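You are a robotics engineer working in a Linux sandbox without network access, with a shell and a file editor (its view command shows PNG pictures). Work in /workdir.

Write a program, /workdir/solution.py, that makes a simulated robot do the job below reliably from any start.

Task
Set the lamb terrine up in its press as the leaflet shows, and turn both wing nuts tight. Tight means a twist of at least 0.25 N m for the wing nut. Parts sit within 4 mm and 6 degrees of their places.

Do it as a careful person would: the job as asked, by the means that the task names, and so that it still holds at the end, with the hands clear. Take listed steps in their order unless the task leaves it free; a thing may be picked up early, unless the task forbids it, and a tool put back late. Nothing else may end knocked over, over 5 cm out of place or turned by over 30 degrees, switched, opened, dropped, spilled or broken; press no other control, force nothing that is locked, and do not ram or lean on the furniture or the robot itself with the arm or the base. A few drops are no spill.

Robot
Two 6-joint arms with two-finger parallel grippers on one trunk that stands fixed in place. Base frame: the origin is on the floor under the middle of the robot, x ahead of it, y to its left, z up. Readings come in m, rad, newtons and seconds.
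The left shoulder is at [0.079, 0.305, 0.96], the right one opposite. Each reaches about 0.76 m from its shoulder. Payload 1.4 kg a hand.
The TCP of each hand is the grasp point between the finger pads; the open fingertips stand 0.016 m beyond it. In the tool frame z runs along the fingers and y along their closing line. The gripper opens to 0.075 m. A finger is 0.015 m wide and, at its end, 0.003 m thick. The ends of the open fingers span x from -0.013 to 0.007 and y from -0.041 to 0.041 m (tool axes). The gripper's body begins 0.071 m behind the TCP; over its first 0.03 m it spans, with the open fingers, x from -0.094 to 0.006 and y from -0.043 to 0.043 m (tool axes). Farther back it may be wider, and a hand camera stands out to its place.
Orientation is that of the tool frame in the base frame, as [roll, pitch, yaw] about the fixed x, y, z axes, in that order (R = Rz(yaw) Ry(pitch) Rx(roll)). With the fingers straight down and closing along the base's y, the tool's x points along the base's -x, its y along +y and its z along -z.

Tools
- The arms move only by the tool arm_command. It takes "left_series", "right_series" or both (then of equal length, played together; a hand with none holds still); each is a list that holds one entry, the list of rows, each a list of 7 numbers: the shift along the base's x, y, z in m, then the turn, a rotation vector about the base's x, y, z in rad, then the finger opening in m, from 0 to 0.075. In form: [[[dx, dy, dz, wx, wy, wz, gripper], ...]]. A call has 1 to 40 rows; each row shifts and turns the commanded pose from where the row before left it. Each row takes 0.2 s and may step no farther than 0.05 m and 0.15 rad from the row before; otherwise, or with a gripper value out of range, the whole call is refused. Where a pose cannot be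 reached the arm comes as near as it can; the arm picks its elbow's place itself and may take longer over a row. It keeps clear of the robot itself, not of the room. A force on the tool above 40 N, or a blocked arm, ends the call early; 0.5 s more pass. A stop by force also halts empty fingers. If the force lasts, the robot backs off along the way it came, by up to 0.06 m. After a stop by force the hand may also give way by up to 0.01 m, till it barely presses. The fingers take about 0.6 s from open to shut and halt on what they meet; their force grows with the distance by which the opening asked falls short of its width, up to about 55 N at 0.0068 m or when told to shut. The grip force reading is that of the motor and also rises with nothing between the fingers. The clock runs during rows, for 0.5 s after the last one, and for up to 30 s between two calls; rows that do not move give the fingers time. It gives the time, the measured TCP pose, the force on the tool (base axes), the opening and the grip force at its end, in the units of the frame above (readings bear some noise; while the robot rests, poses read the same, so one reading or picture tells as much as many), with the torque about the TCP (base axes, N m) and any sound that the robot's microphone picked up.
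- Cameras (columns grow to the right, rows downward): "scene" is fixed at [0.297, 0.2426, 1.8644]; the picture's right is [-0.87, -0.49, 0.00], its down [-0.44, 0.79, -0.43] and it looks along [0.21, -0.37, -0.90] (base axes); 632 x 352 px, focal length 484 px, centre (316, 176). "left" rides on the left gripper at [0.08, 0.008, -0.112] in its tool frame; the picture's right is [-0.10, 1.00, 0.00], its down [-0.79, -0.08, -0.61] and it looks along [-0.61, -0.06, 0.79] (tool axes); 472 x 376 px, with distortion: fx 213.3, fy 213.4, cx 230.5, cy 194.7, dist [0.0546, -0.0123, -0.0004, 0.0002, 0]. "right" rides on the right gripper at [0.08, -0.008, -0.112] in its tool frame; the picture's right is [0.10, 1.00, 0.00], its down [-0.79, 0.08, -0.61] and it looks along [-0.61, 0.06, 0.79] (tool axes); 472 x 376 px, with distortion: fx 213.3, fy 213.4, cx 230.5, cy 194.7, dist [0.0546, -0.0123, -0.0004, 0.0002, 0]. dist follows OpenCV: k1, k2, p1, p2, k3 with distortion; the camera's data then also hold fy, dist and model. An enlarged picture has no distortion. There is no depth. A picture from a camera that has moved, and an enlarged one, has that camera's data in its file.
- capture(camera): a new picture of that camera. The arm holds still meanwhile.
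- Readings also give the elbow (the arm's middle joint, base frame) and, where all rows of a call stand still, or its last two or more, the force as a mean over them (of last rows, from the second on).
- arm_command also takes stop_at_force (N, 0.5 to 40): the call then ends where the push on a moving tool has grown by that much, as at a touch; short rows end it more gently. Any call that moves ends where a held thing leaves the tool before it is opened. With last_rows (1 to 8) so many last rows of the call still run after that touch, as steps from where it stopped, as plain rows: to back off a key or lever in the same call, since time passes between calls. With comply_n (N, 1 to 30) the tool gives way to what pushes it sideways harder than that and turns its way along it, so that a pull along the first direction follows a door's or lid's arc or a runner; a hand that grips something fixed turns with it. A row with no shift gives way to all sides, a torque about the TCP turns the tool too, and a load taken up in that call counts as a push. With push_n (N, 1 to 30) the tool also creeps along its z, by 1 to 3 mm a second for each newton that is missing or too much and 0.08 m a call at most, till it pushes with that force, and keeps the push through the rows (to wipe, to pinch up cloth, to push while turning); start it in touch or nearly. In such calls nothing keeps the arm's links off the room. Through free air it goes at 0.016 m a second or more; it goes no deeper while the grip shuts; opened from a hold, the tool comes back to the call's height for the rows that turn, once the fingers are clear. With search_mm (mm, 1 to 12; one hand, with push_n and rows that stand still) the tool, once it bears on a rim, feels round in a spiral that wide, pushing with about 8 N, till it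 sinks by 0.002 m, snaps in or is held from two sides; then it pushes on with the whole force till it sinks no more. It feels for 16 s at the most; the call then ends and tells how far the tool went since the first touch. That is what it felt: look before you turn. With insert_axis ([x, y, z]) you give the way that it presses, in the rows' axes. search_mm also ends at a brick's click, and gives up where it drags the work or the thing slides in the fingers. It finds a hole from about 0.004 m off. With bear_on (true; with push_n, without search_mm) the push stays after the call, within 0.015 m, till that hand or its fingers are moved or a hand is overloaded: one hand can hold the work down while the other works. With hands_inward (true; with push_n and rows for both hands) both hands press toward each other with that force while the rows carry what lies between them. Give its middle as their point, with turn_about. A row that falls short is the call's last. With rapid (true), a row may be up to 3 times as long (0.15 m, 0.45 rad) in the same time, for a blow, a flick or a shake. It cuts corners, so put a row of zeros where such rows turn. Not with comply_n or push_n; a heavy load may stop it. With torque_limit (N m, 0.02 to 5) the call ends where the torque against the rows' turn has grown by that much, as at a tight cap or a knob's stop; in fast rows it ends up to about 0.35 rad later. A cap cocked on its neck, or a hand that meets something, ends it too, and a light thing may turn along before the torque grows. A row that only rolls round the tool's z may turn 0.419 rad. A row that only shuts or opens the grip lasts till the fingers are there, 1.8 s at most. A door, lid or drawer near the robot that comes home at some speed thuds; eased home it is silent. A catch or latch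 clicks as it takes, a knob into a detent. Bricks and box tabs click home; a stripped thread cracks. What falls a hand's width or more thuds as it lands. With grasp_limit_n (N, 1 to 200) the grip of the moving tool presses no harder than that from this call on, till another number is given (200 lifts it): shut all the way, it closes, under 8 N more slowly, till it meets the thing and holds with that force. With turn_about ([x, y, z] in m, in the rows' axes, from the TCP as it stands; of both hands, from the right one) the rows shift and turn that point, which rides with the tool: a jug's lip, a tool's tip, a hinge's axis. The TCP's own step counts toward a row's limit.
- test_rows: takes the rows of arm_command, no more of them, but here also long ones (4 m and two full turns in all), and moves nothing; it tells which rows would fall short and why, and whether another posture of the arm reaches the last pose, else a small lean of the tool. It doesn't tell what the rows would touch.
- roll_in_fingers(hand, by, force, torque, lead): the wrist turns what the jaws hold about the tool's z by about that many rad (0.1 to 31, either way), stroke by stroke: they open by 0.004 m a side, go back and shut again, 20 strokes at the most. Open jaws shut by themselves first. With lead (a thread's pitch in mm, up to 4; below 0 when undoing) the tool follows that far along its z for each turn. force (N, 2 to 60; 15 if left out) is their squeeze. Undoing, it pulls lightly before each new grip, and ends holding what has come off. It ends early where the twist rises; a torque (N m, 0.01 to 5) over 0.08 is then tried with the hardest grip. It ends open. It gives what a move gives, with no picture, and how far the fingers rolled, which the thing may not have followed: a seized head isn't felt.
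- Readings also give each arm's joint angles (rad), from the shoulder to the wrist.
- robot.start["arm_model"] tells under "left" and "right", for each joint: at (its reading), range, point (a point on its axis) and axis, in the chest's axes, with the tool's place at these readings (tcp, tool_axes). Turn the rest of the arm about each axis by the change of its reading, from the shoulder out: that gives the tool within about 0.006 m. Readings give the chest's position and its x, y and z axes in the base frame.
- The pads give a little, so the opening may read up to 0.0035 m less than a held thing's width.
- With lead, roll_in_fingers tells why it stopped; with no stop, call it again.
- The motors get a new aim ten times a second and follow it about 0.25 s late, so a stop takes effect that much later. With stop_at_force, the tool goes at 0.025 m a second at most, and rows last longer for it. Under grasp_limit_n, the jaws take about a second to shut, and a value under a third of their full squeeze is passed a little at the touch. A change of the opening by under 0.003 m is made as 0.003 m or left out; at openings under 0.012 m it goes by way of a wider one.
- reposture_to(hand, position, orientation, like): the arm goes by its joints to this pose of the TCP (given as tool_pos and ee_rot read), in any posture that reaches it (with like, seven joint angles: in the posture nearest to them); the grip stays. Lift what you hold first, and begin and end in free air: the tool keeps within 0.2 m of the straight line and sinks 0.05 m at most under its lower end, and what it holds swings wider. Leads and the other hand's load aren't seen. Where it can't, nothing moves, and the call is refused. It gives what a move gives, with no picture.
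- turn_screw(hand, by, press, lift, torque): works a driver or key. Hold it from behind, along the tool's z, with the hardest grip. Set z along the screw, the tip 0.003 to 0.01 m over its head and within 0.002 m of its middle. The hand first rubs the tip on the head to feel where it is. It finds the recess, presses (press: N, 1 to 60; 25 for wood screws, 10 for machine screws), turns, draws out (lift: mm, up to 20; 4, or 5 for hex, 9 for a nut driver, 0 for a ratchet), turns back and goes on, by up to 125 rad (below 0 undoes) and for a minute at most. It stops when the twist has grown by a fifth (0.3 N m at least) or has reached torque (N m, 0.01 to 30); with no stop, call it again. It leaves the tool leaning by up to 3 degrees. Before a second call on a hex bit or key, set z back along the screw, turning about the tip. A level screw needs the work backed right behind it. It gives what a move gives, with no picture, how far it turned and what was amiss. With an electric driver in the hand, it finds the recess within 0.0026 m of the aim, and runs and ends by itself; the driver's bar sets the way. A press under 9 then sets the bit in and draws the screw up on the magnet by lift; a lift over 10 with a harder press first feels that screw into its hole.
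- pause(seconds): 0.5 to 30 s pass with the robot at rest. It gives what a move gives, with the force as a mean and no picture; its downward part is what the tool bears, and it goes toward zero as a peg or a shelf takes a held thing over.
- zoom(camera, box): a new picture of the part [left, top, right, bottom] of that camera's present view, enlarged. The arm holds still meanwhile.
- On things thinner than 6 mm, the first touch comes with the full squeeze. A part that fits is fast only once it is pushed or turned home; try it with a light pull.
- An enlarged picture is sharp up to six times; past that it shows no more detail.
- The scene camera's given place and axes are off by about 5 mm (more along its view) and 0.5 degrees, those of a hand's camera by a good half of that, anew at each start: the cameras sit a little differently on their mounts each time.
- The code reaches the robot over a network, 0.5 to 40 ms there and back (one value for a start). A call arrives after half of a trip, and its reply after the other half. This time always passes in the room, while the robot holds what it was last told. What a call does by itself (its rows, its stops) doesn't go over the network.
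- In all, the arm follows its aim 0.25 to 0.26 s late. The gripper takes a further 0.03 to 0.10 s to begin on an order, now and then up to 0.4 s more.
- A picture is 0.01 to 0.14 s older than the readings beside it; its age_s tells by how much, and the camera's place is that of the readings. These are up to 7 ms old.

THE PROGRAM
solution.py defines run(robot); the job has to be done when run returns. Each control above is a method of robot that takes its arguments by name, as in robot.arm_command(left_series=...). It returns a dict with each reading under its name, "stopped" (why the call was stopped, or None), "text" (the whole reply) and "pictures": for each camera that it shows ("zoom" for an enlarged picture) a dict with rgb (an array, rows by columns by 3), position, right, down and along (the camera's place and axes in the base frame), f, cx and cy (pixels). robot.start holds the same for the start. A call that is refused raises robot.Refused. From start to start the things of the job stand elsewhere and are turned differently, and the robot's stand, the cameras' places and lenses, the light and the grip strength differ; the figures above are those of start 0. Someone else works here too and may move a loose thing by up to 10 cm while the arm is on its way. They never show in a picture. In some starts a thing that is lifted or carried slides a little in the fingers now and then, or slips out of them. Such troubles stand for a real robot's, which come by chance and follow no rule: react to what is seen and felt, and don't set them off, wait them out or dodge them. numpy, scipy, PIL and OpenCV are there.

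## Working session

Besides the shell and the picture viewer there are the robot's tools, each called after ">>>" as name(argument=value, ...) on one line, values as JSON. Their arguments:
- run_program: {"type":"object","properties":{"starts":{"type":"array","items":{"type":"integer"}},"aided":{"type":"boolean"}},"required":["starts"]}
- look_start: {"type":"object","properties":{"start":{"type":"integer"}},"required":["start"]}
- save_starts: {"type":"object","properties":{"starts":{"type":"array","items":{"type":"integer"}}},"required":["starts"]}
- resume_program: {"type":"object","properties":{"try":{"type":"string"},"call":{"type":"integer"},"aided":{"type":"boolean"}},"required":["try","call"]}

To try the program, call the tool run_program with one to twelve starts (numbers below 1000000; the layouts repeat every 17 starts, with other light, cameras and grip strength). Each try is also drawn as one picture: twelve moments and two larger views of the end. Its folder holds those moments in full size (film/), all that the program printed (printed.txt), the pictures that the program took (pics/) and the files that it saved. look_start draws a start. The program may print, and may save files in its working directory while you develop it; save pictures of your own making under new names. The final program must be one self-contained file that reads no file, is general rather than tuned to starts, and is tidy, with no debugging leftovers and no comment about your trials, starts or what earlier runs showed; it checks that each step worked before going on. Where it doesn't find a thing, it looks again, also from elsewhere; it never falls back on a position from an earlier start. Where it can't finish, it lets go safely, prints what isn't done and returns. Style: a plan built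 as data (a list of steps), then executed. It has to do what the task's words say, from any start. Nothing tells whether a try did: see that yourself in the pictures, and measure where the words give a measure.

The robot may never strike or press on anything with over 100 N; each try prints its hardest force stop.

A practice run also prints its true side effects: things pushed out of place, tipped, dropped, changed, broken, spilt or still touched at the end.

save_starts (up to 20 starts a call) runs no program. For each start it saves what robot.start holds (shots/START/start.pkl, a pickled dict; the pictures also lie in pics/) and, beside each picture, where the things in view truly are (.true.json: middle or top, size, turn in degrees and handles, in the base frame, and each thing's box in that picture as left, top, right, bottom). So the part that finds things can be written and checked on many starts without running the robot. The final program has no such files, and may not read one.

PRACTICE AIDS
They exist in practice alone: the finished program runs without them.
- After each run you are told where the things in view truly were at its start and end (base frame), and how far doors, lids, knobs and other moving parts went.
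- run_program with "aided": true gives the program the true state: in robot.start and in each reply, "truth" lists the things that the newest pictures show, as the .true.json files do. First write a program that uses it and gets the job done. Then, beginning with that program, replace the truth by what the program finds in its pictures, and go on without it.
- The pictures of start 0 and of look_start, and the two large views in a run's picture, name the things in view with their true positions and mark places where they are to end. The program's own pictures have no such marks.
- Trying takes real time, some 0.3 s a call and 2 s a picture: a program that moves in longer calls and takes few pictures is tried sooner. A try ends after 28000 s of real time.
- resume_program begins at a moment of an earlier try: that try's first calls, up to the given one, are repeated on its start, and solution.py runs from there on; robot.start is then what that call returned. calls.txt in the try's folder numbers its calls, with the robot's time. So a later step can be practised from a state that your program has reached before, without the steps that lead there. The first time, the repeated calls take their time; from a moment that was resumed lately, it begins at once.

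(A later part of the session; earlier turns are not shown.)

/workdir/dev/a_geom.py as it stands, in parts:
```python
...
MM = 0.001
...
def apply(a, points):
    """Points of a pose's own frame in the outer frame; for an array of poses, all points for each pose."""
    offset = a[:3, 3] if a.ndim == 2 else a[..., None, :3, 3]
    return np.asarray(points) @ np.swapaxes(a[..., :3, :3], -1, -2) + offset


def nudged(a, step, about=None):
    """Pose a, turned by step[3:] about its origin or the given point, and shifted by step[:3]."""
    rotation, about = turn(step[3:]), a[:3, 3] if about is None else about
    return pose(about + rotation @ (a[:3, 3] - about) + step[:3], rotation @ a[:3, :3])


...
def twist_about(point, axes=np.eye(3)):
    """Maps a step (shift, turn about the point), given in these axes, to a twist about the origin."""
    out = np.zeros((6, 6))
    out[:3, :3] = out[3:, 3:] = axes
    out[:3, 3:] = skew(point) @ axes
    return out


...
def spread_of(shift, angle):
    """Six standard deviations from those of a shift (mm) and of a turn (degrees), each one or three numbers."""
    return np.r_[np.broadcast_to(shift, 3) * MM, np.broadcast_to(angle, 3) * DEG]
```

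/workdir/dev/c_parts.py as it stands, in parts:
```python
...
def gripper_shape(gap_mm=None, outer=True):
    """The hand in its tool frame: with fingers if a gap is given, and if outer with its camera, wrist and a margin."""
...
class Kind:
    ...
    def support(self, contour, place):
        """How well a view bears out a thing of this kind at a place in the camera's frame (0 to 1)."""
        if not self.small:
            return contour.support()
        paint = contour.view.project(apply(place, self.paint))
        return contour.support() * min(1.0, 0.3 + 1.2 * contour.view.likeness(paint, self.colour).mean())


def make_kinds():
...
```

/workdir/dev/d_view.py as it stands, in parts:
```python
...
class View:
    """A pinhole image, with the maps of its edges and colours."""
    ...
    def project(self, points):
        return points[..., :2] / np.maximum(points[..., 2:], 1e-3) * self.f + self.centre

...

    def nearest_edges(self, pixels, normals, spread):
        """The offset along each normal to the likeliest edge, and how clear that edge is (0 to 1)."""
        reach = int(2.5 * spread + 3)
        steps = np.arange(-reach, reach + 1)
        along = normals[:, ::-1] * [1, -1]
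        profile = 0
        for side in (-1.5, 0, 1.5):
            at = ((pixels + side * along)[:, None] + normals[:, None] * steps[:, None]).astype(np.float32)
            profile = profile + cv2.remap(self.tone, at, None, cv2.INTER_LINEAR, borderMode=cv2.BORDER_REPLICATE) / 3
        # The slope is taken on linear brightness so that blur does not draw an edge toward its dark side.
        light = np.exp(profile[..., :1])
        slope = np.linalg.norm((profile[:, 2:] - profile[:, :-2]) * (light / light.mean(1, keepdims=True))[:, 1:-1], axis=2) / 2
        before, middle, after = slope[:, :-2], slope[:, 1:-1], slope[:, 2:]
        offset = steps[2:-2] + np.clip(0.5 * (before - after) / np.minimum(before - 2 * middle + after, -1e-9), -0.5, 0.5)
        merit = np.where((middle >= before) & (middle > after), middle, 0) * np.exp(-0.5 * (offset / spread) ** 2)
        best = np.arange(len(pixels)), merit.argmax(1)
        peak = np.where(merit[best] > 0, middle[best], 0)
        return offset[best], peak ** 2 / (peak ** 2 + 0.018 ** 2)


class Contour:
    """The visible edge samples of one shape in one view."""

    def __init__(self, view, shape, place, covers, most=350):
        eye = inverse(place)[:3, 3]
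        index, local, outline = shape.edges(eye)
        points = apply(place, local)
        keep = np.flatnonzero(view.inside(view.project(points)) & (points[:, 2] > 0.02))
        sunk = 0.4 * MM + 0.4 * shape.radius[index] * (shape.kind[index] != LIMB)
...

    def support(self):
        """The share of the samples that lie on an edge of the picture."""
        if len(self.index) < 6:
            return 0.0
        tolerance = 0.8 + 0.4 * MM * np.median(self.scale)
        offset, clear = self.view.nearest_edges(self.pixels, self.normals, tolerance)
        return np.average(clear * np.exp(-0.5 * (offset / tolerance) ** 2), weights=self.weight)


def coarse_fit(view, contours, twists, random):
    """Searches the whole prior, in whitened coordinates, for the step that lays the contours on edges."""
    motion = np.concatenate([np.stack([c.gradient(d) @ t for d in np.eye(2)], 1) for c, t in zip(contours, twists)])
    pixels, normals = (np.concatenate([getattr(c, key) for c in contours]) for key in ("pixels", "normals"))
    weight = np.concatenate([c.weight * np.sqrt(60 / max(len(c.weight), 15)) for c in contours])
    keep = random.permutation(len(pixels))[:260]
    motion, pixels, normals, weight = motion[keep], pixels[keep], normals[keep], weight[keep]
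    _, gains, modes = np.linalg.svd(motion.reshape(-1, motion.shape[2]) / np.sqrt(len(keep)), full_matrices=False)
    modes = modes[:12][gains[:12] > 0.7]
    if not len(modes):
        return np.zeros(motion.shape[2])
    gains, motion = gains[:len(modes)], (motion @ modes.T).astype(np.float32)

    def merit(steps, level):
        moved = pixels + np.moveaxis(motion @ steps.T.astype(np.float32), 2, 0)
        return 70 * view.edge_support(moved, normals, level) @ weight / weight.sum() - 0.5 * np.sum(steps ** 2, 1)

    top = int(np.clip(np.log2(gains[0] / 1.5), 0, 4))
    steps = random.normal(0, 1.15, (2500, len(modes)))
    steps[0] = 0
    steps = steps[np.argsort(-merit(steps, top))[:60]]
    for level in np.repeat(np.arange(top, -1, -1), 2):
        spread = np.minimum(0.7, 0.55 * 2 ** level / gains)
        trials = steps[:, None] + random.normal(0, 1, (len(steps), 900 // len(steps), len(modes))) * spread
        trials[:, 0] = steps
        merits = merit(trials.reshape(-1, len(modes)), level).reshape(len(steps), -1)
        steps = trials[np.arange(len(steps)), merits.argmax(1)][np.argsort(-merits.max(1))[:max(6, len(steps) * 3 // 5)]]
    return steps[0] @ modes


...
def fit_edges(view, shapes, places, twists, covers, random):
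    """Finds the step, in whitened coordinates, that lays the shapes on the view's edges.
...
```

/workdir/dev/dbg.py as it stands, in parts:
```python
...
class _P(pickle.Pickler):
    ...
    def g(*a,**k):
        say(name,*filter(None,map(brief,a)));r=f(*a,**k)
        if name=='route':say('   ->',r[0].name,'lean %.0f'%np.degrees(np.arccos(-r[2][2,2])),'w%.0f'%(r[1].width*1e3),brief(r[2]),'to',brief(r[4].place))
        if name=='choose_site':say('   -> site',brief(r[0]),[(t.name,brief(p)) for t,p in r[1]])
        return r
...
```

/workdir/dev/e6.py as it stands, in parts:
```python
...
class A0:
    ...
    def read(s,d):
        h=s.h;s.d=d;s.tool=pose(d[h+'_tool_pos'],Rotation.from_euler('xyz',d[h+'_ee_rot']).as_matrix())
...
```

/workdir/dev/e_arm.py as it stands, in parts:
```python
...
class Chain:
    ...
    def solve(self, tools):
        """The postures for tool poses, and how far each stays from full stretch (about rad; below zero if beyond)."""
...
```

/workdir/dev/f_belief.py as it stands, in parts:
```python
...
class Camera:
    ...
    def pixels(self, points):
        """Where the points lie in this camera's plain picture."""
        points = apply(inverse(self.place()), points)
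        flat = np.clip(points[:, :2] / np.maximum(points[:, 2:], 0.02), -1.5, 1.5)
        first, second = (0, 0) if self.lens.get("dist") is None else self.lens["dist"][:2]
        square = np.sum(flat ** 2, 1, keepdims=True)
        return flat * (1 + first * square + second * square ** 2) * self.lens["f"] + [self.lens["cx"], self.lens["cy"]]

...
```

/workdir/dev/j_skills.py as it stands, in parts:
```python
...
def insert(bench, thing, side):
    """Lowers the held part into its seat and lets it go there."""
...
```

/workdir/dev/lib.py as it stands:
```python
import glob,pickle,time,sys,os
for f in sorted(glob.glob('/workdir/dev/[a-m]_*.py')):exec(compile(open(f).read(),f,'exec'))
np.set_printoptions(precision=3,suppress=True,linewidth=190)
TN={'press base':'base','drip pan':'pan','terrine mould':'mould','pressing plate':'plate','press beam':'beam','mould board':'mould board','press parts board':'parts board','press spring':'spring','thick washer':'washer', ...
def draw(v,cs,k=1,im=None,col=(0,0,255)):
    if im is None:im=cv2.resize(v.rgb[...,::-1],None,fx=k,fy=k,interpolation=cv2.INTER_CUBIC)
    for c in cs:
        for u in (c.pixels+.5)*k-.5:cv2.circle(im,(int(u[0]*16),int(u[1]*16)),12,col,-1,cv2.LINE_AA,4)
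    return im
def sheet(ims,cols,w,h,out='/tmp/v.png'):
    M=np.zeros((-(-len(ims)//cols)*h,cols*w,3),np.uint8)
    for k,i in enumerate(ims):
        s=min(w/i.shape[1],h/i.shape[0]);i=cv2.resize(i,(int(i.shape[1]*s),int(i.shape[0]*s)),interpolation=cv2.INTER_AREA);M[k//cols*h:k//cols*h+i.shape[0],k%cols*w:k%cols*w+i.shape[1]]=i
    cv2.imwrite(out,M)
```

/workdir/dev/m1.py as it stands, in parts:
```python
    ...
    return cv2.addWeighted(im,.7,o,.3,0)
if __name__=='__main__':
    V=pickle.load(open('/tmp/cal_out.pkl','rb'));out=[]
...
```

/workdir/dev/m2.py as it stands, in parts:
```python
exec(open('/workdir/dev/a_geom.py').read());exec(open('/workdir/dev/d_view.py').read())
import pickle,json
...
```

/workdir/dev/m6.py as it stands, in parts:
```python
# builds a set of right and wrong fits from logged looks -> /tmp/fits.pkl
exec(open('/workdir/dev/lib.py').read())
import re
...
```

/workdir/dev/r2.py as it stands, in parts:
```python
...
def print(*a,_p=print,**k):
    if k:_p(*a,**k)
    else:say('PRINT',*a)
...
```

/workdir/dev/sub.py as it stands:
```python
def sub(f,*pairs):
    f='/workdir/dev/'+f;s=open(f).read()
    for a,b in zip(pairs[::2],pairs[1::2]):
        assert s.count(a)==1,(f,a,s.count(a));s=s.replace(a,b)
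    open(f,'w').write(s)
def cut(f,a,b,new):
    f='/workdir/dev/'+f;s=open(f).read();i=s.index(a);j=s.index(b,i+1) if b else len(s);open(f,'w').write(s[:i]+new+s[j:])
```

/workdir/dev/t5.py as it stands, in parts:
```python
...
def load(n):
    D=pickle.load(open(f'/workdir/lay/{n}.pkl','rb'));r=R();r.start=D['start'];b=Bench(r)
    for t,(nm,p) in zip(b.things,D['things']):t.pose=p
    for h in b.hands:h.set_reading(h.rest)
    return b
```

```bash
cd /workdir/dev; cat > m7.py <<'EOF'
exec(open('/workdir/dev/lib.py').read())
K=make_kinds()
def covers(d,me):
    return [(K[t[0]].shape,t[1],-0.0003) for t in d['things'] if t is not me]+[(gripper_shape(round(d['gap']*1e3),False),d['tool'],0.001)]
D=[]
for fn in sys.argv[1:]:
  for f,name,wanted,good,bad,i in pickle.load(open(fn,'rb')):
    d=pickle.load(open(f,'rb'));v=View(cv2.imdecode(d['png'],1),d['f'],d['centre'],d['cast']);cov=covers(d,d['things'][i])
    for p in [good]+bad:
        c=Contour(v,K[name].shape,p,cov)
        if len(c.index)>20:D.append((name,p is good,c,p,f))
def slopes(c,reach,L,n=5):
    steps=np.arange(-reach,reach+1);along=c.normals[:,::-1]*[1,-1];prof=[]
    for side in np.linspace(-L,L,n):
        at=((c.pixels+side*along)[:,None]+c.normals[:,None]*steps[:,None]).astype(np.float32)
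        prof.append(cv2.remap(c.view.tone,at,None,cv2.INTER_LINEAR,borderMode=cv2.BORDER_REPLICATE))
    prof=np.array(prof);g=(prof[:,:,2:]-prof[:,:,:-2])/2
    m=np.linalg.norm(g.mean(0),axis=-1);var=np.sqrt((g.var(0)).sum(-1))
    cross=np.linalg.norm(prof[-1]-prof[0],axis=-1)[:,1:-1]/(2*L)
    return steps[1:-1],m,var,cross
def metric(c,L=1.5,floor=.018,bg=0,tolmm=.4,tol0=.8,cr=0,chance=0,p=2):
    tol=tol0+tolmm*MM*np.median(c.scale);reach=int(6*tol+4)
    st,m,var,cross=slopes(c,reach,L)
    peak=(m[:,1:-1]>=m[:,:-2])&(m[:,1:-1]>m[:,2:])
    off=st[1:-1]+np.clip(.5*(m[:,:-2]-m[:,2:])/np.minimum(m[:,:-2]-2*m[:,1:-1]+m[:,2:],-1e-9),-.5,.5)
    noise=(floor**2+(bg*np.median(m,1,keepdims=True))**2+(cr*cross[:,1:-1])**2)**(p/2)
    cl=peak*m[:,1:-1]**p/(m[:,1:-1]**p+noise)
    def at(o):return np.average((cl*np.exp(-.5*((off-o)/tol)**2)).max(1),weights=c.weight)
    s=at(0);ch=chance*(at(4*tol)+at(-4*tol))/2
    return (s-ch)/(1-ch)
def report(label,fn):
    s=np.array([fn(x[2]) for x in D]);g=np.array([x[1] for x in D]);big=np.array([not K[x[0]].small for x in D]);o=''
    for m in(big,~big):
        a,b=s[g&m],s[~g&m];o+=' | good %.2f %.2f %.2f bad %.2f %.2f %.2f d=%.2f'%(*np.percentile(a,[2,10,50]),*np.percentile(b,[50,90,98]),(a.mean()-b.mean())/np.sqrt(a.var()+b.var()))
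    print('%-52s'%label,o);return s
if __name__=='__main__':
  print(len(D));report('now',lambda c:c.support())
  for kw in [{},dict(floor=.03),dict(floor=.03,p=4),dict(floor=.02,p=4),dict(L=3),dict(L=4),dict(L=3,bg=2),dict(L=3,cr=2),dict(L=3,cr=4),dict(L=3,tolmm=.2),dict(L=3,chance=1),dict(L=3,cr=3,tolmm=.25),dict(L=3,cr=3,tolmm=.25,p=4),dict(L=3,cr=3,tolmm=.25,p=4,floor=.012),dict(L=3,cr=3,tolmm=.25,p=4,floor=.025),dict(L=3,cr=3,tolmm=.25,p=4,bg=1.5),dict(L=3,cr=3,tolmm=.25,p=4,chance=.7)]:
    report(str(kw).replace("'",''),lambda c:metric(c,**kw))
EOF
export OMP_NUM_THREADS=1 OPENBLAS_NUM_THREADS=1; time python m7.py /tmp/fits.pkl
```

```text
603
now                                                   | good 0.63 0.72 0.85 bad 0.58 0.78 0.88 d=1.48 | good 0.62 0.74 0.81 bad 0.55 0.77 0.88 d=1.34
{}                                                    | good 0.63 0.73 0.82 bad 0.59 0.78 0.87 d=1.46 | good 0.58 0.65 0.78 bad 0.55 0.72 0.84 d=1.29
{floor: 0.03}                                         | good 0.59 0.69 0.80 bad 0.52 0.73 0.84 d=1.51 | good 0.49 0.64 0.77 bad 0.50 0.71 0.83 d=1.29
{floor: 0.03, p: 4}                                   | good 0.62 0.72 0.83 bad 0.53 0.76 0.86 d=1.53 | good 0.47 0.65 0.78 bad 0.51 0.73 0.84 d=1.23
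{floor: 0.02, p: 4}                                   | good 0.64 0.74 0.84 bad 0.58 0.80 0.87 d=1.47 | good 0.57 0.65 0.79 bad 0.56 0.73 0.84 d=1.25
{L: 3}                                                | good 0.62 0.73 0.82 bad 0.57 0.77 0.87 d=1.51 | good 0.53 0.61 0.78 bad 0.53 0.72 0.85 d=1.16
{L: 4}                                                | good 0.62 0.71 0.82 bad 0.56 0.77 0.87 d=1.52 | good 0.50 0.60 0.77 bad 0.50 0.72 0.83 d=1.09
{L: 3, bg: 2}                                         | good 0.44 0.51 0.63 bad 0.39 0.62 0.77 d=1.24 | good 0.31 0.36 0.57 bad 0.31 0.56 0.66 d=1.04
{L: 3, cr: 2}                                         | good 0.51 0.67 0.79 bad 0.48 0.72 0.82 d=1.51 | good 0.39 0.45 0.60 bad 0.30 0.52 0.64 d=1.43
{L: 3, cr: 4}                                         | good 0.44 0.59 0.72 bad 0.40 0.65 0.78 d=1.46 | good 0.25 0.31 0.45 bad 0.19 0.36 0.49 d=1.38
{L: 3, tolmm: 0.2}                                    | good 0.54 0.64 0.76 bad 0.49 0.71 0.84 d=1.49 | good 0.45 0.55 0.72 bad 0.47 0.66 0.83 d=1.15
{L: 3, chance: 1}                                     | good 0.41 0.49 0.72 bad 0.28 0.63 0.82 d=1.51 | good 0.24 0.42 0.60 bad 0.27 0.58 0.76 d=1.14
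{L: 3, cr: 3, tolmm: 0.25}                            | good 0.44 0.60 0.71 bad 0.39 0.64 0.78 d=1.49 | good 0.28 0.36 0.49 bad 0.22 0.40 0.53 d=1.39
{L: 3, cr: 3, tolmm: 0.25, p: 4}                      | good 0.45 0.62 0.75 bad 0.40 0.67 0.80 d=1.51 | good 0.24 0.37 0.51 bad 0.20 0.42 0.54 d=1.37
{L: 3, cr: 3, tolmm: 0.25, p: 4, floor: 0.012}        | good 0.46 0.62 0.75 bad 0.42 0.68 0.80 d=1.51 | good 0.27 0.37 0.51 bad 0.20 0.42 0.54 d=1.38
{L: 3, cr: 3, tolmm: 0.25, p: 4, floor: 0.025}        | good 0.44 0.61 0.74 bad 0.39 0.66 0.80 d=1.51 | good 0.21 0.37 0.51 bad 0.18 0.42 0.54 d=1.36
{L: 3, cr: 3, tolmm: 0.25, p: 4, bg: 1.5}             | good 0.37 0.50 0.63 bad 0.33 0.57 0.75 d=1.39 | good 0.15 0.26 0.45 bad 0.14 0.38 0.45 d=1.24
{L: 3, cr: 3, tolmm: 0.25, p: 4, chance: 0.7}         | good 0.35 0.51 0.69 bad 0.30 0.59 0.77 d=1.54 | good 0.15 0.29 0.42 bad 0.14 0.38 0.53 d=1.28
real	0m22.718s
user	0m22.138s
sys	0m0.497s
```

```bash
cd /workdir/dev; cat > m8.py <<'EOF'
__name__='x';exec(open('/workdir/dev/m7.py').read())
from scipy.linalg import eigh
def each(c,L=2,floor=.025,tolmm=.3,tol0=.8,cr=1.5,p=3):
    tol=tol0+tolmm*MM*np.median(c.scale);reach=int(3*tol+4)
    st,m,var,cross=slopes(c,reach,L)
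    peak=(m[:,1:-1]>=m[:,:-2])&(m[:,1:-1]>m[:,2:])
    off=st[1:-1]+np.clip(.5*(m[:,:-2]-m[:,2:])/np.minimum(m[:,:-2]-2*m[:,1:-1]+m[:,2:],-1e-9),-.5,.5)
    noise=(floor**2+(cr*cross[:,1:-1])**2)**(p/2)
    cl=peak*m[:,1:-1]**p/(m[:,1:-1]**p+noise)
    return (cl*np.exp(-.5*((off-0)/tol)**2)).max(1)
def now(c):
    tolerance = 0.8 + 0.4 * MM * np.median(c.scale)
    offset, clear = c.view.nearest_edges(c.pixels, c.normals, tolerance)
    return clear * np.exp(-0.5 * (offset / tolerance) ** 2)
def worst(c,s,dof=3,eps=.02,mix=1):
    u=c.pixels-c.pixels.mean(0);u/=np.sqrt((u**2).sum(1).mean());n=c.normals
    g=np.c_[n,u[:,0]*n[:,1]-u[:,1]*n[:,0],(u*n).sum(1),u[:,0]*n[:,1]+u[:,1]*n[:,0],u[:,0]*n[:,0]-u[:,1]*n[:,1]][:,:dof];w=c.weight/c.weight.sum();mean=w@s
    A=(g.T*w*s)@g+eps*mean*np.eye(dof);B=(g.T*w)@g+eps*np.eye(dof)
    return mix*eigh(A,B,eigvals_only=True)[0]+(1-mix)*mean
# wrong fits that lie on the same pixels are not wrong in the picture
good={x[4]+x[0]:x[3] for x in D if x[1]}
def moved(x):
    c=x[2];a=c.view.project(apply(good[x[4]+x[0]],c.local));return np.percentile(np.abs(((a-c.pixels)*c.normals).sum(1))/c.scale,90)
D=[x for x in D if x[1] or x[4]+x[0] in good and moved(x)>.003];print(len(D))
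report('now',lambda c:c.support());report('each',lambda c:np.average(each(c),weights=c.weight))
for dof in(2,3,4,6):
  for nm,f in(('now',now),('each',each)):report('%s %d'%(nm,dof),lambda c:worst(c,f(c),dof))
report('each 4 mix',lambda c:worst(c,each(c),4,mix=.6));report('each 4 eps',lambda c:worst(c,each(c),4,.005))
for kw in [dict(cr=0),dict(cr=2.5),dict(floor=.015),dict(floor=.04),dict(tolmm=.2),dict(tolmm=.45),dict(L=1.5),dict(L=3)]:report(str(kw),lambda c:worst(c,each(c,**kw),4))
s=report('each 4',lambda c:worst(c,each(c),4));ims=[]
for k in [k for k in np.argsort(s) if D[k][1]][:6]+[k for k in np.argsort(-s) if not D[k][1]][:6]:
    im=draw(D[k][2].view,[D[k][2]],2,col=(255,0,255));cv2.putText(im,'%s %s %.2f'%(D[k][0],D[k][1],s[k]),(8,50),0,1.8,(0,255,255),4);ims.append(im)
sheet(ims,4,472,376)
EOF
export OMP_NUM_THREADS=1 OPENBLAS_NUM_THREADS=1; time python m8.py /tmp/fits.pkl
```

```text
555
now                                                   | good 0.63 0.72 0.85 bad 0.56 0.73 0.84 d=1.75 | good 0.62 0.74 0.81 bad 0.54 0.77 0.89 d=1.38
each                                                  | good 0.51 0.65 0.77 bad 0.42 0.64 0.78 d=1.82 | good 0.37 0.50 0.65 bad 0.30 0.51 0.67 d=1.57
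now 2                                                 | good 0.53 0.64 0.80 bad 0.45 0.63 0.75 d=1.91 | good 0.53 0.57 0.74 bad 0.47 0.69 0.82 d=1.33
each 2                                                | good 0.43 0.55 0.72 bad 0.29 0.52 0.64 d=2.10 | good 0.24 0.38 0.54 bad 0.20 0.40 0.52 d=1.57
now 3                                                 | good 0.50 0.58 0.77 bad 0.42 0.59 0.67 d=1.93 | good 0.47 0.55 0.71 bad 0.43 0.64 0.82 d=1.40
each 3                                                | good 0.38 0.46 0.68 bad 0.23 0.46 0.58 d=2.07 | good 0.23 0.35 0.51 bad 0.15 0.32 0.43 d=1.81
now 4                                                 | good 0.40 0.50 0.74 bad 0.38 0.55 0.66 d=1.75 | good 0.44 0.50 0.70 bad 0.38 0.59 0.70 d=1.39
each 4                                                | good 0.30 0.39 0.64 bad 0.19 0.40 0.55 d=1.97 | good 0.17 0.28 0.43 bad 0.12 0.27 0.42 d=1.66
now 6                                                 | good 0.31 0.45 0.67 bad 0.32 0.50 0.58 d=1.66 | good 0.35 0.43 0.65 bad 0.30 0.54 0.64 d=1.32
each 6                                                | good 0.20 0.32 0.57 bad 0.14 0.33 0.44 d=1.90 | good 0.14 0.17 0.41 bad 0.09 0.22 0.41 d=1.40
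each 4 mix                                            | good 0.42 0.50 0.69 bad 0.27 0.49 0.61 d=2.06 | good 0.25 0.38 0.50 bad 0.20 0.37 0.47 d=1.69
each 4 eps                                            | good 0.24 0.37 0.63 bad 0.17 0.40 0.53 d=1.92 | good 0.16 0.27 0.42 bad 0.11 0.26 0.42 d=1.66
{'cr': 0}                                             | good 0.35 0.46 0.70 bad 0.29 0.48 0.59 d=1.93 | good 0.27 0.39 0.63 bad 0.27 0.54 0.71 d=1.22
{'cr': 2.5}                                           | good 0.25 0.37 0.60 bad 0.15 0.37 0.52 d=1.96 | good 0.12 0.21 0.33 bad 0.07 0.18 0.31 d=1.52
{'floor': 0.015}                                      | good 0.32 0.41 0.66 bad 0.24 0.44 0.56 d=1.86 | good 0.22 0.29 0.44 bad 0.15 0.29 0.42 d=1.63
{'floor': 0.04}                                       | good 0.28 0.36 0.61 bad 0.15 0.38 0.52 d=2.02 | good 0.12 0.28 0.42 bad 0.10 0.25 0.42 d=1.67
{'tolmm': 0.2}                                        | good 0.28 0.36 0.60 bad 0.17 0.37 0.50 d=1.96 | good 0.15 0.23 0.41 bad 0.11 0.24 0.40 d=1.60
{'tolmm': 0.45}                                       | good 0.33 0.43 0.68 bad 0.21 0.45 0.59 d=1.98 | good 0.19 0.33 0.48 bad 0.13 0.29 0.45 d=1.73
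{'L': 1.5}                                            | good 0.29 0.38 0.63 bad 0.19 0.41 0.54 d=1.95 | good 0.17 0.30 0.45 bad 0.12 0.25 0.41 d=1.72
{'L': 3}                                              | good 0.31 0.40 0.64 bad 0.18 0.40 0.54 d=2.01 | good 0.17 0.25 0.41 bad 0.12 0.29 0.43 d=1.51
each 4                                                | good 0.30 0.39 0.64 bad 0.19 0.40 0.55 d=1.97 | good 0.17 0.28 0.43 bad 0.12 0.27 0.42 d=1.66
real	0m17.142s
user	0m16.711s
sys	0m0.423s
```

View /tmp/v.png

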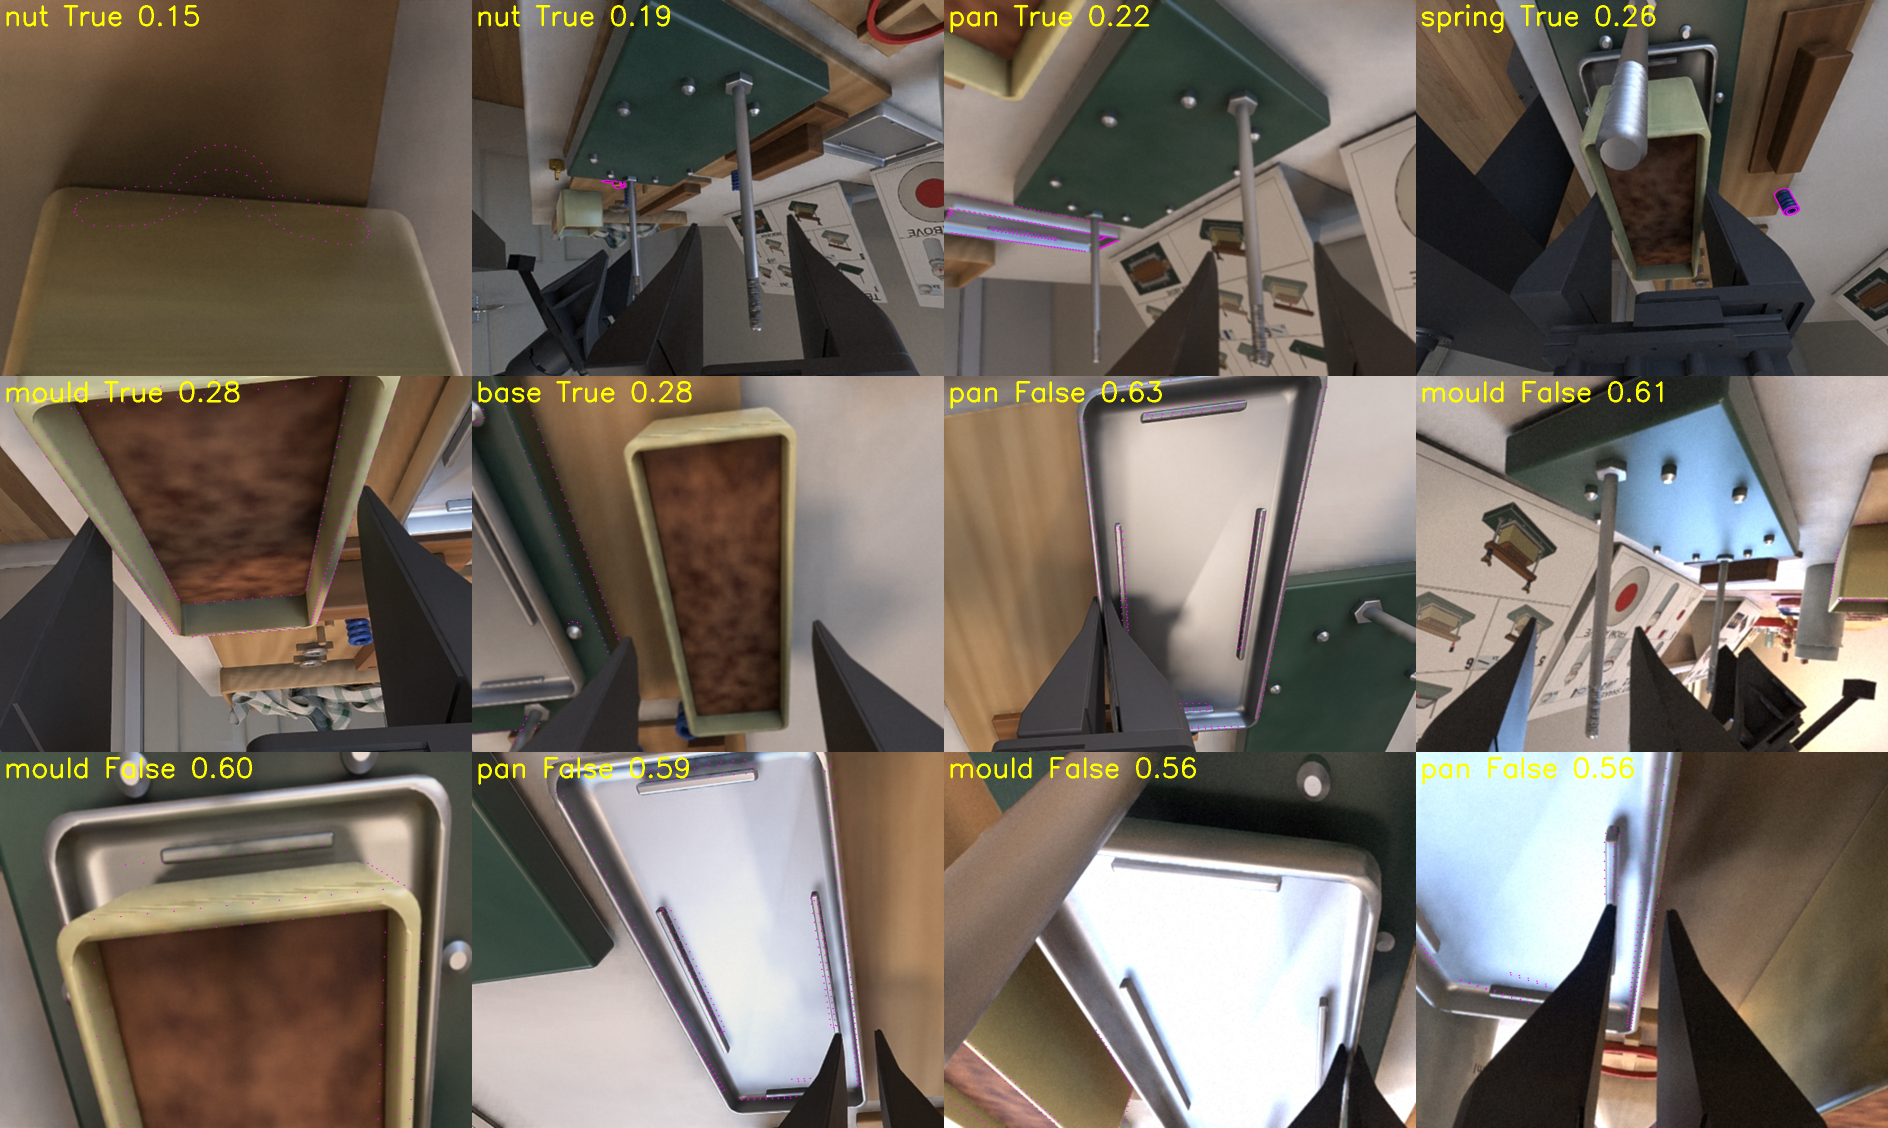

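```bash
cd /workdir/dev; cat t1.py; cp d_view.py /tmp/d_view_old.py
cat > m9.py <<'EOF'
# how often does a fit return from a perturbed start
exec(open('/workdir/dev/lib.py').read())
if len(sys.argv)>2:exec(sys.argv[2])
K=make_kinds();rnd=np.random.default_rng(1);R=collections.defaultdict(list)
def covers(d,me):
    return [(K[t[0]].shape,t[1],-0.0003) for t in d['things'] if t is not me]+[(gripper_shape(round(d['gap']*1e3),False),d['tool'],0.001)]
for f,name,wanted,good,bad,i in pickle.load(open(sys.argv[1],'rb')):
    d=pickle.load(open(f,'rb'));v=View(cv2.imdecode(d['png'],1),d['f'],d['centre'],d['cast']);cov=covers(d,d['things'][i]);k=K[name]
    if not wanted and not k.small:continue
    c0=Contour(v,k.shape,good,cov)
    for _ in range(3):
        spread=spread_of(3,8 if k.small else 2.5);p=nudged(good,rnd.normal(size=6)*spread,apply(good,k.shape.middle))
        c=apply(p,k.shape.middle);s,_,(con,)=fit_edges(v,[k.shape],lambda z:[nudged(p,z*spread,c)],[twist_about(c)*spread],cov,np.random.default_rng(0));p=nudged(p,s*spread,c)
        a=v.project(apply(p,c0.local));e=np.percentile(np.abs(((a-c0.pixels)*c0.normals).sum(1))/c0.scale,90)*1e3
        R[name].append((e,con.support()))
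for n,r in R.items():
    r=np.array(r);ok=r[:,0]<1.5;print('%-7s n%3d ok %.2f med %.2f  sup ok %s bad %s'%(n,len(r),ok.mean(),np.median(r[:,0]),np.percentile(r[ok,1],[5,50]),np.percentile(r[~ok,1],[50,95]) if (~ok).any() else ''))
EOF
export OMP_NUM_THREADS=1 OPENBLAS_NUM_THREADS=1; time python m9.py /tmp/fits.pkl
cat > /tmp/e.py <<'EOF'
import sys;sys.path.insert(0,'/workdir/dev')
from sub import *
cut('d_view.py','    def nearest_edges','class Contour','''    def nearest_edges(self, pixels, normals, spread):
        """The offset along each normal to the likeliest edge, and how clear that edge is (0 to 1)."""
        reach = int(2.5 * spread + 3)
        steps = np.arange(-reach, reach + 1)
        sides = np.arange(-1, 2)[:, None, None] * 1.8 * normals[:, ::-1] * [1, -1]
        at = np.float32((pixels + sides)[:, :, None] + normals[:, None] * steps[:, None])
        left, centre, right = (cv2.remap(self.tone, side, None, cv2.INTER_LINEAR, borderMode=cv2.BORDER_REPLICATE) for side in at)
        profile = (left + centre + right) / 3
        # The slope is taken on linear brightness so that blur does not draw an edge toward its dark side.
        light = np.exp(profile[..., 0])
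        slope = np.linalg.norm(profile[:, 2:] - profile[:, :-2], axis=2) / 2
        lit = slope * light[:, 1:-1]
        before, middle, after = lit[:, :-2], lit[:, 1:-1], lit[:, 2:]
        offset = steps[2:-2] + np.clip(0.5 * (before - after) / np.minimum(before - 2 * middle + after, -1e-9), -0.5, 0.5)
        slope, askew = slope[:, 1:-1], np.linalg.norm(right - left, axis=2)[:, 2:-2] / 3.6
        clear = ((middle >= before) & (middle > after)) * slope ** 3 / (slope ** 3 + np.hypot(FLOOR, CR * askew) ** 3)
        best = np.arange(len(pixels)), (clear * middle ** POW * np.exp(-0.5 * (offset / spread) ** 2)).argmax(1)
        return offset[best], clear[best]


FLOOR, CR, POW = 0.02, 1.3, 0.5


''')
cut('d_view.py','    def support(self):','def coarse_fit','''    def support(self):
        """The share of the samples that lie on an edge of the picture; those count most that fix its weakest direction."""
        if len(self.index) < 6:
            return 0.0
        tolerance = 0.8 + 0.4 * MM * np.median(self.scale)
        offset, clear = self.view.nearest_edges(self.pixels, self.normals, tolerance)
        weight = self.weight / self.weight.sum()
        borne = weight * clear * np.exp(-0.5 * (offset / tolerance) ** 2)
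        lever = np.sum((self.pixels - self.pixels.mean(0)) * self.normals[:, ::-1] * [1, -1], 1)
        motion = np.c_[self.normals, lever / np.linalg.norm(self.pixels.std(0) + 1e-6)]
        shown, expected = (motion.T * share @ motion + 0.02 * share.sum() * np.eye(3) for share in (borne, weight))
        return 0.4 * borne.sum() + 0.6 * np.linalg.eigvals(np.linalg.solve(expected, shown)).real.min()


''')
EOF
python /tmp/e.py; (python m9.py /tmp/fits.pkl > /tmp/a1 & python m9.py /tmp/fits.pkl "POW=1" >/tmp/a2; wait; python m9.py /tmp/fits.pkl "POW=0.2" >/tmp/a3 &  python m9.py /tmp/fits.pkl "CR=2" >/tmp/a4; wait); tail -n 12 /tmp/a[1-4]
```

```text
exec(open('/workdir/dev/lib.py').read())
K=make_kinds();rng=np.random.default_rng(0);ims=[]
for f in sorted(glob.glob('/workdir/runs/0*/survey.pkl'))[int(sys.argv[1]):int(sys.argv[2])]:
    D=pickle.load(open(f,'rb'));t0=time.time();cast=View(*pinhole(D['wide'])).white();v=View(*mosaic(D['wide'],[p for b,p in D['tiles']],4),cast);C=camera_pose(D['wide'])
    solids=[];got={};line_=''
    for n in('mould board','parts board','base','mould','pan','plate','beam','spring','spring','nut','nut','washer','washer'):
        taken=got.get(n,[]) if n!='parts board' else got['mould board']
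        p,s=find(K[n],v,C,((.2,-.47),(.8,.42)),[x for x in solids[:2]],taken,rng,np.arange(-4,5)*.05 if 'board' in n else None)
        if p is None:line_+=f' {n} NONE';continue
        got.setdefault(n,[]).append(p);solids.append((K[n].shape,p));c=apply(p,K[n].shape.middle)
        tr=[t for t in D['start']['truth']+D['truth'] if TN.get(t['name'])==n]
        if tr:
            t=min(tr,key=lambda t:np.linalg.norm(t['centre']-c));line_+=' %s %.2f %.0fmm'%(n[:3],s,np.linalg.norm(t['centre']-c)*1e3)+('(%d/%d)'%(tilt_of(p)/DEG,t['tilt']) if K[n].small and n!='washer' else '')
        else:line_+=' %s %.2f'%(n[:3],s)
    print(f[-13:-11],'%.0fs'%(time.time()-t0),line_)
    for sh,p in solids[7:11]:
        c=apply(p,sh.middle);w=v.part(apply(inverse(C),c+np.array([[.03,0,0],[-.03,0,0],[0,.03,0],[0,-.03,0]])));ims.append(draw(w,[Contour(w,sh,inverse(C)@p,[])],2.5))
sheet(ims,12,155,155)
pan     n 75 ok 0.61 med 1.29  sup ok [0.693 0.754] bad [0.716 0.875]
base    n 75 ok 0.76 med 0.76  sup ok [0.733 0.823] bad [0.786 0.873]
mould   n 75 ok 0.88 med 0.18  sup ok [0.77  0.881] bad [0.741 0.868]
washer  n 24 ok 0.75 med 0.49  sup ok [0.741 0.892] bad [0.773 0.814]
spring  n 24 ok 0.38 med 1.94  sup ok [0.81  0.866] bad [0.836 0.889]
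plate   n 72 ok 0.92 med 0.61  sup ok [0.823 0.88 ] bad [0.852 0.9  ]
nut     n 27 ok 0.52 med 1.48  sup ok [0.727 0.844] bad [0.777 0.85 ]
==> /tmp/a1 <==
pan     n 75 ok 0.55 med 1.28  sup ok [0.553 0.688] bad [0.626 0.778]
base    n 75 ok 0.72 med 0.74  sup ok [0.584 0.714] bad [0.625 0.731]
mould   n 75 ok 0.88 med 0.19  sup ok [0.636 0.841] bad [0.679 0.856]
washer  n 24 ok 0.75 med 0.41  sup ok [0.577 0.816] bad [0.462 0.531]
spring  n 24 ok 0.38 med 1.90  sup ok [0.631 0.739] bad [0.724 0.776]
plate   n 72 ok 0.92 med 0.75  sup ok [0.728 0.836] bad [0.741 0.768]
nut     n 27 ok 0.48 med 1.70  sup ok [0.564 0.736] bad [0.541 0.589]

==> /tmp/a2 <==
pan     n 75 ok 0.59 med 1.28  sup ok [0.576 0.677] bad [0.622 0.804]
base    n 75 ok 0.72 med 0.78  sup ok [0.582 0.713] bad [0.617 0.728]
mould   n 75 ok 0.88 med 0.18  sup ok [0.626 0.839] bad [0.679 0.847]
washer  n 24 ok 0.75 med 0.46  sup ok [0.572 0.81 ] bad [0.426 0.519]
spring  n 24 ok 0.38 med 1.89  sup ok [0.63  0.739] bad [0.724 0.774]
plate   n 72 ok 0.92 med 0.75  sup ok [0.726 0.837] bad [0.733 0.764]
nut     n 27 ok 0.48 med 1.70  sup ok [0.56  0.734] bad [0.54  0.589]

==> /tmp/a3 <==
pan     n 75 ok 0.56 med 1.29  sup ok [0.553 0.69 ] bad [0.626 0.761]
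base    n 75 ok 0.73 med 0.70  sup ok [0.58  0.715] bad [0.617 0.733]
mould   n 75 ok 0.88 med 0.19  sup ok [0.638 0.843] bad [0.679 0.855]
washer  n 24 ok 0.75 med 0.37  sup ok [0.577 0.821] bad [0.468 0.525]
spring  n 24 ok 0.38 med 1.95  sup ok [0.634 0.735] bad [0.726 0.775]
plate   n 72 ok 0.92 med 0.67  sup ok [0.724 0.837] bad [0.743 0.766]
nut     n 27 ok 0.48 med 1.70  sup ok [0.563 0.741] bad [0.537 0.582]

==> /tmp/a4 <==
pan     n 75 ok 0.55 med 1.29  sup ok [0.534 0.665] bad [0.62  0.767]
base    n 75 ok 0.73 med 0.76  sup ok [0.555 0.667] bad [0.601 0.694]
mould   n 75 ok 0.88 med 0.19  sup ok [0.63  0.821] bad [0.661 0.842]
washer  n 24 ok 0.75 med 0.41  sup ok [0.463 0.784] bad [0.334 0.42 ]
spring  n 24 ok 0.38 med 1.83  sup ok [0.525 0.664] bad [0.659 0.726]
plate   n 72 ok 0.92 med 0.74  sup ok [0.699 0.799] bad [0.699 0.712]
nut     n 27 ok 0.44 med 1.68  sup ok [0.487 0.637] bad [0.435 0.478]
real	0m31.805s
user	0m31.476s
sys	0m0.199s
```

```bash
cd /workdir/dev; cat > m10.py <<'EOF'
exec(open('/workdir/dev/lib.py').read())
K=make_kinds();ims=[]
for f,name,wanted,good,bad,i in pickle.load(open('/tmp/fits.pkl','rb')):
    d=pickle.load(open(f,'rb'))
    if name==sys.argv[1] and wanted and d['f']>float(sys.argv[2]):
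        v=View(cv2.imdecode(d['png'],1),d['f'],d['centre'],d['cast'])
        cov=[(K[t[0]].shape,t[1],-0.0003) for k,t in enumerate(d['things']) if k!=i]+[(gripper_shape(round(d['gap']*1e3),False),d['tool'],0.001)]
        c=Contour(v,K[name].shape,good,cov);im=cv2.resize(v.rgb[...,::-1],None,fx=2,fy=2,interpolation=cv2.INTER_CUBIC)
        for u in (c.pixels+.5)*2-.5:cv2.circle(im,(int(u[0]*16),int(u[1]*16)),30,(255,0,255),-1,cv2.LINE_AA,4)
        ims.append(im)
sheet(ims[:6],3,660,526)
EOF
python m10.py pan 420
```

```text
(no output)
```

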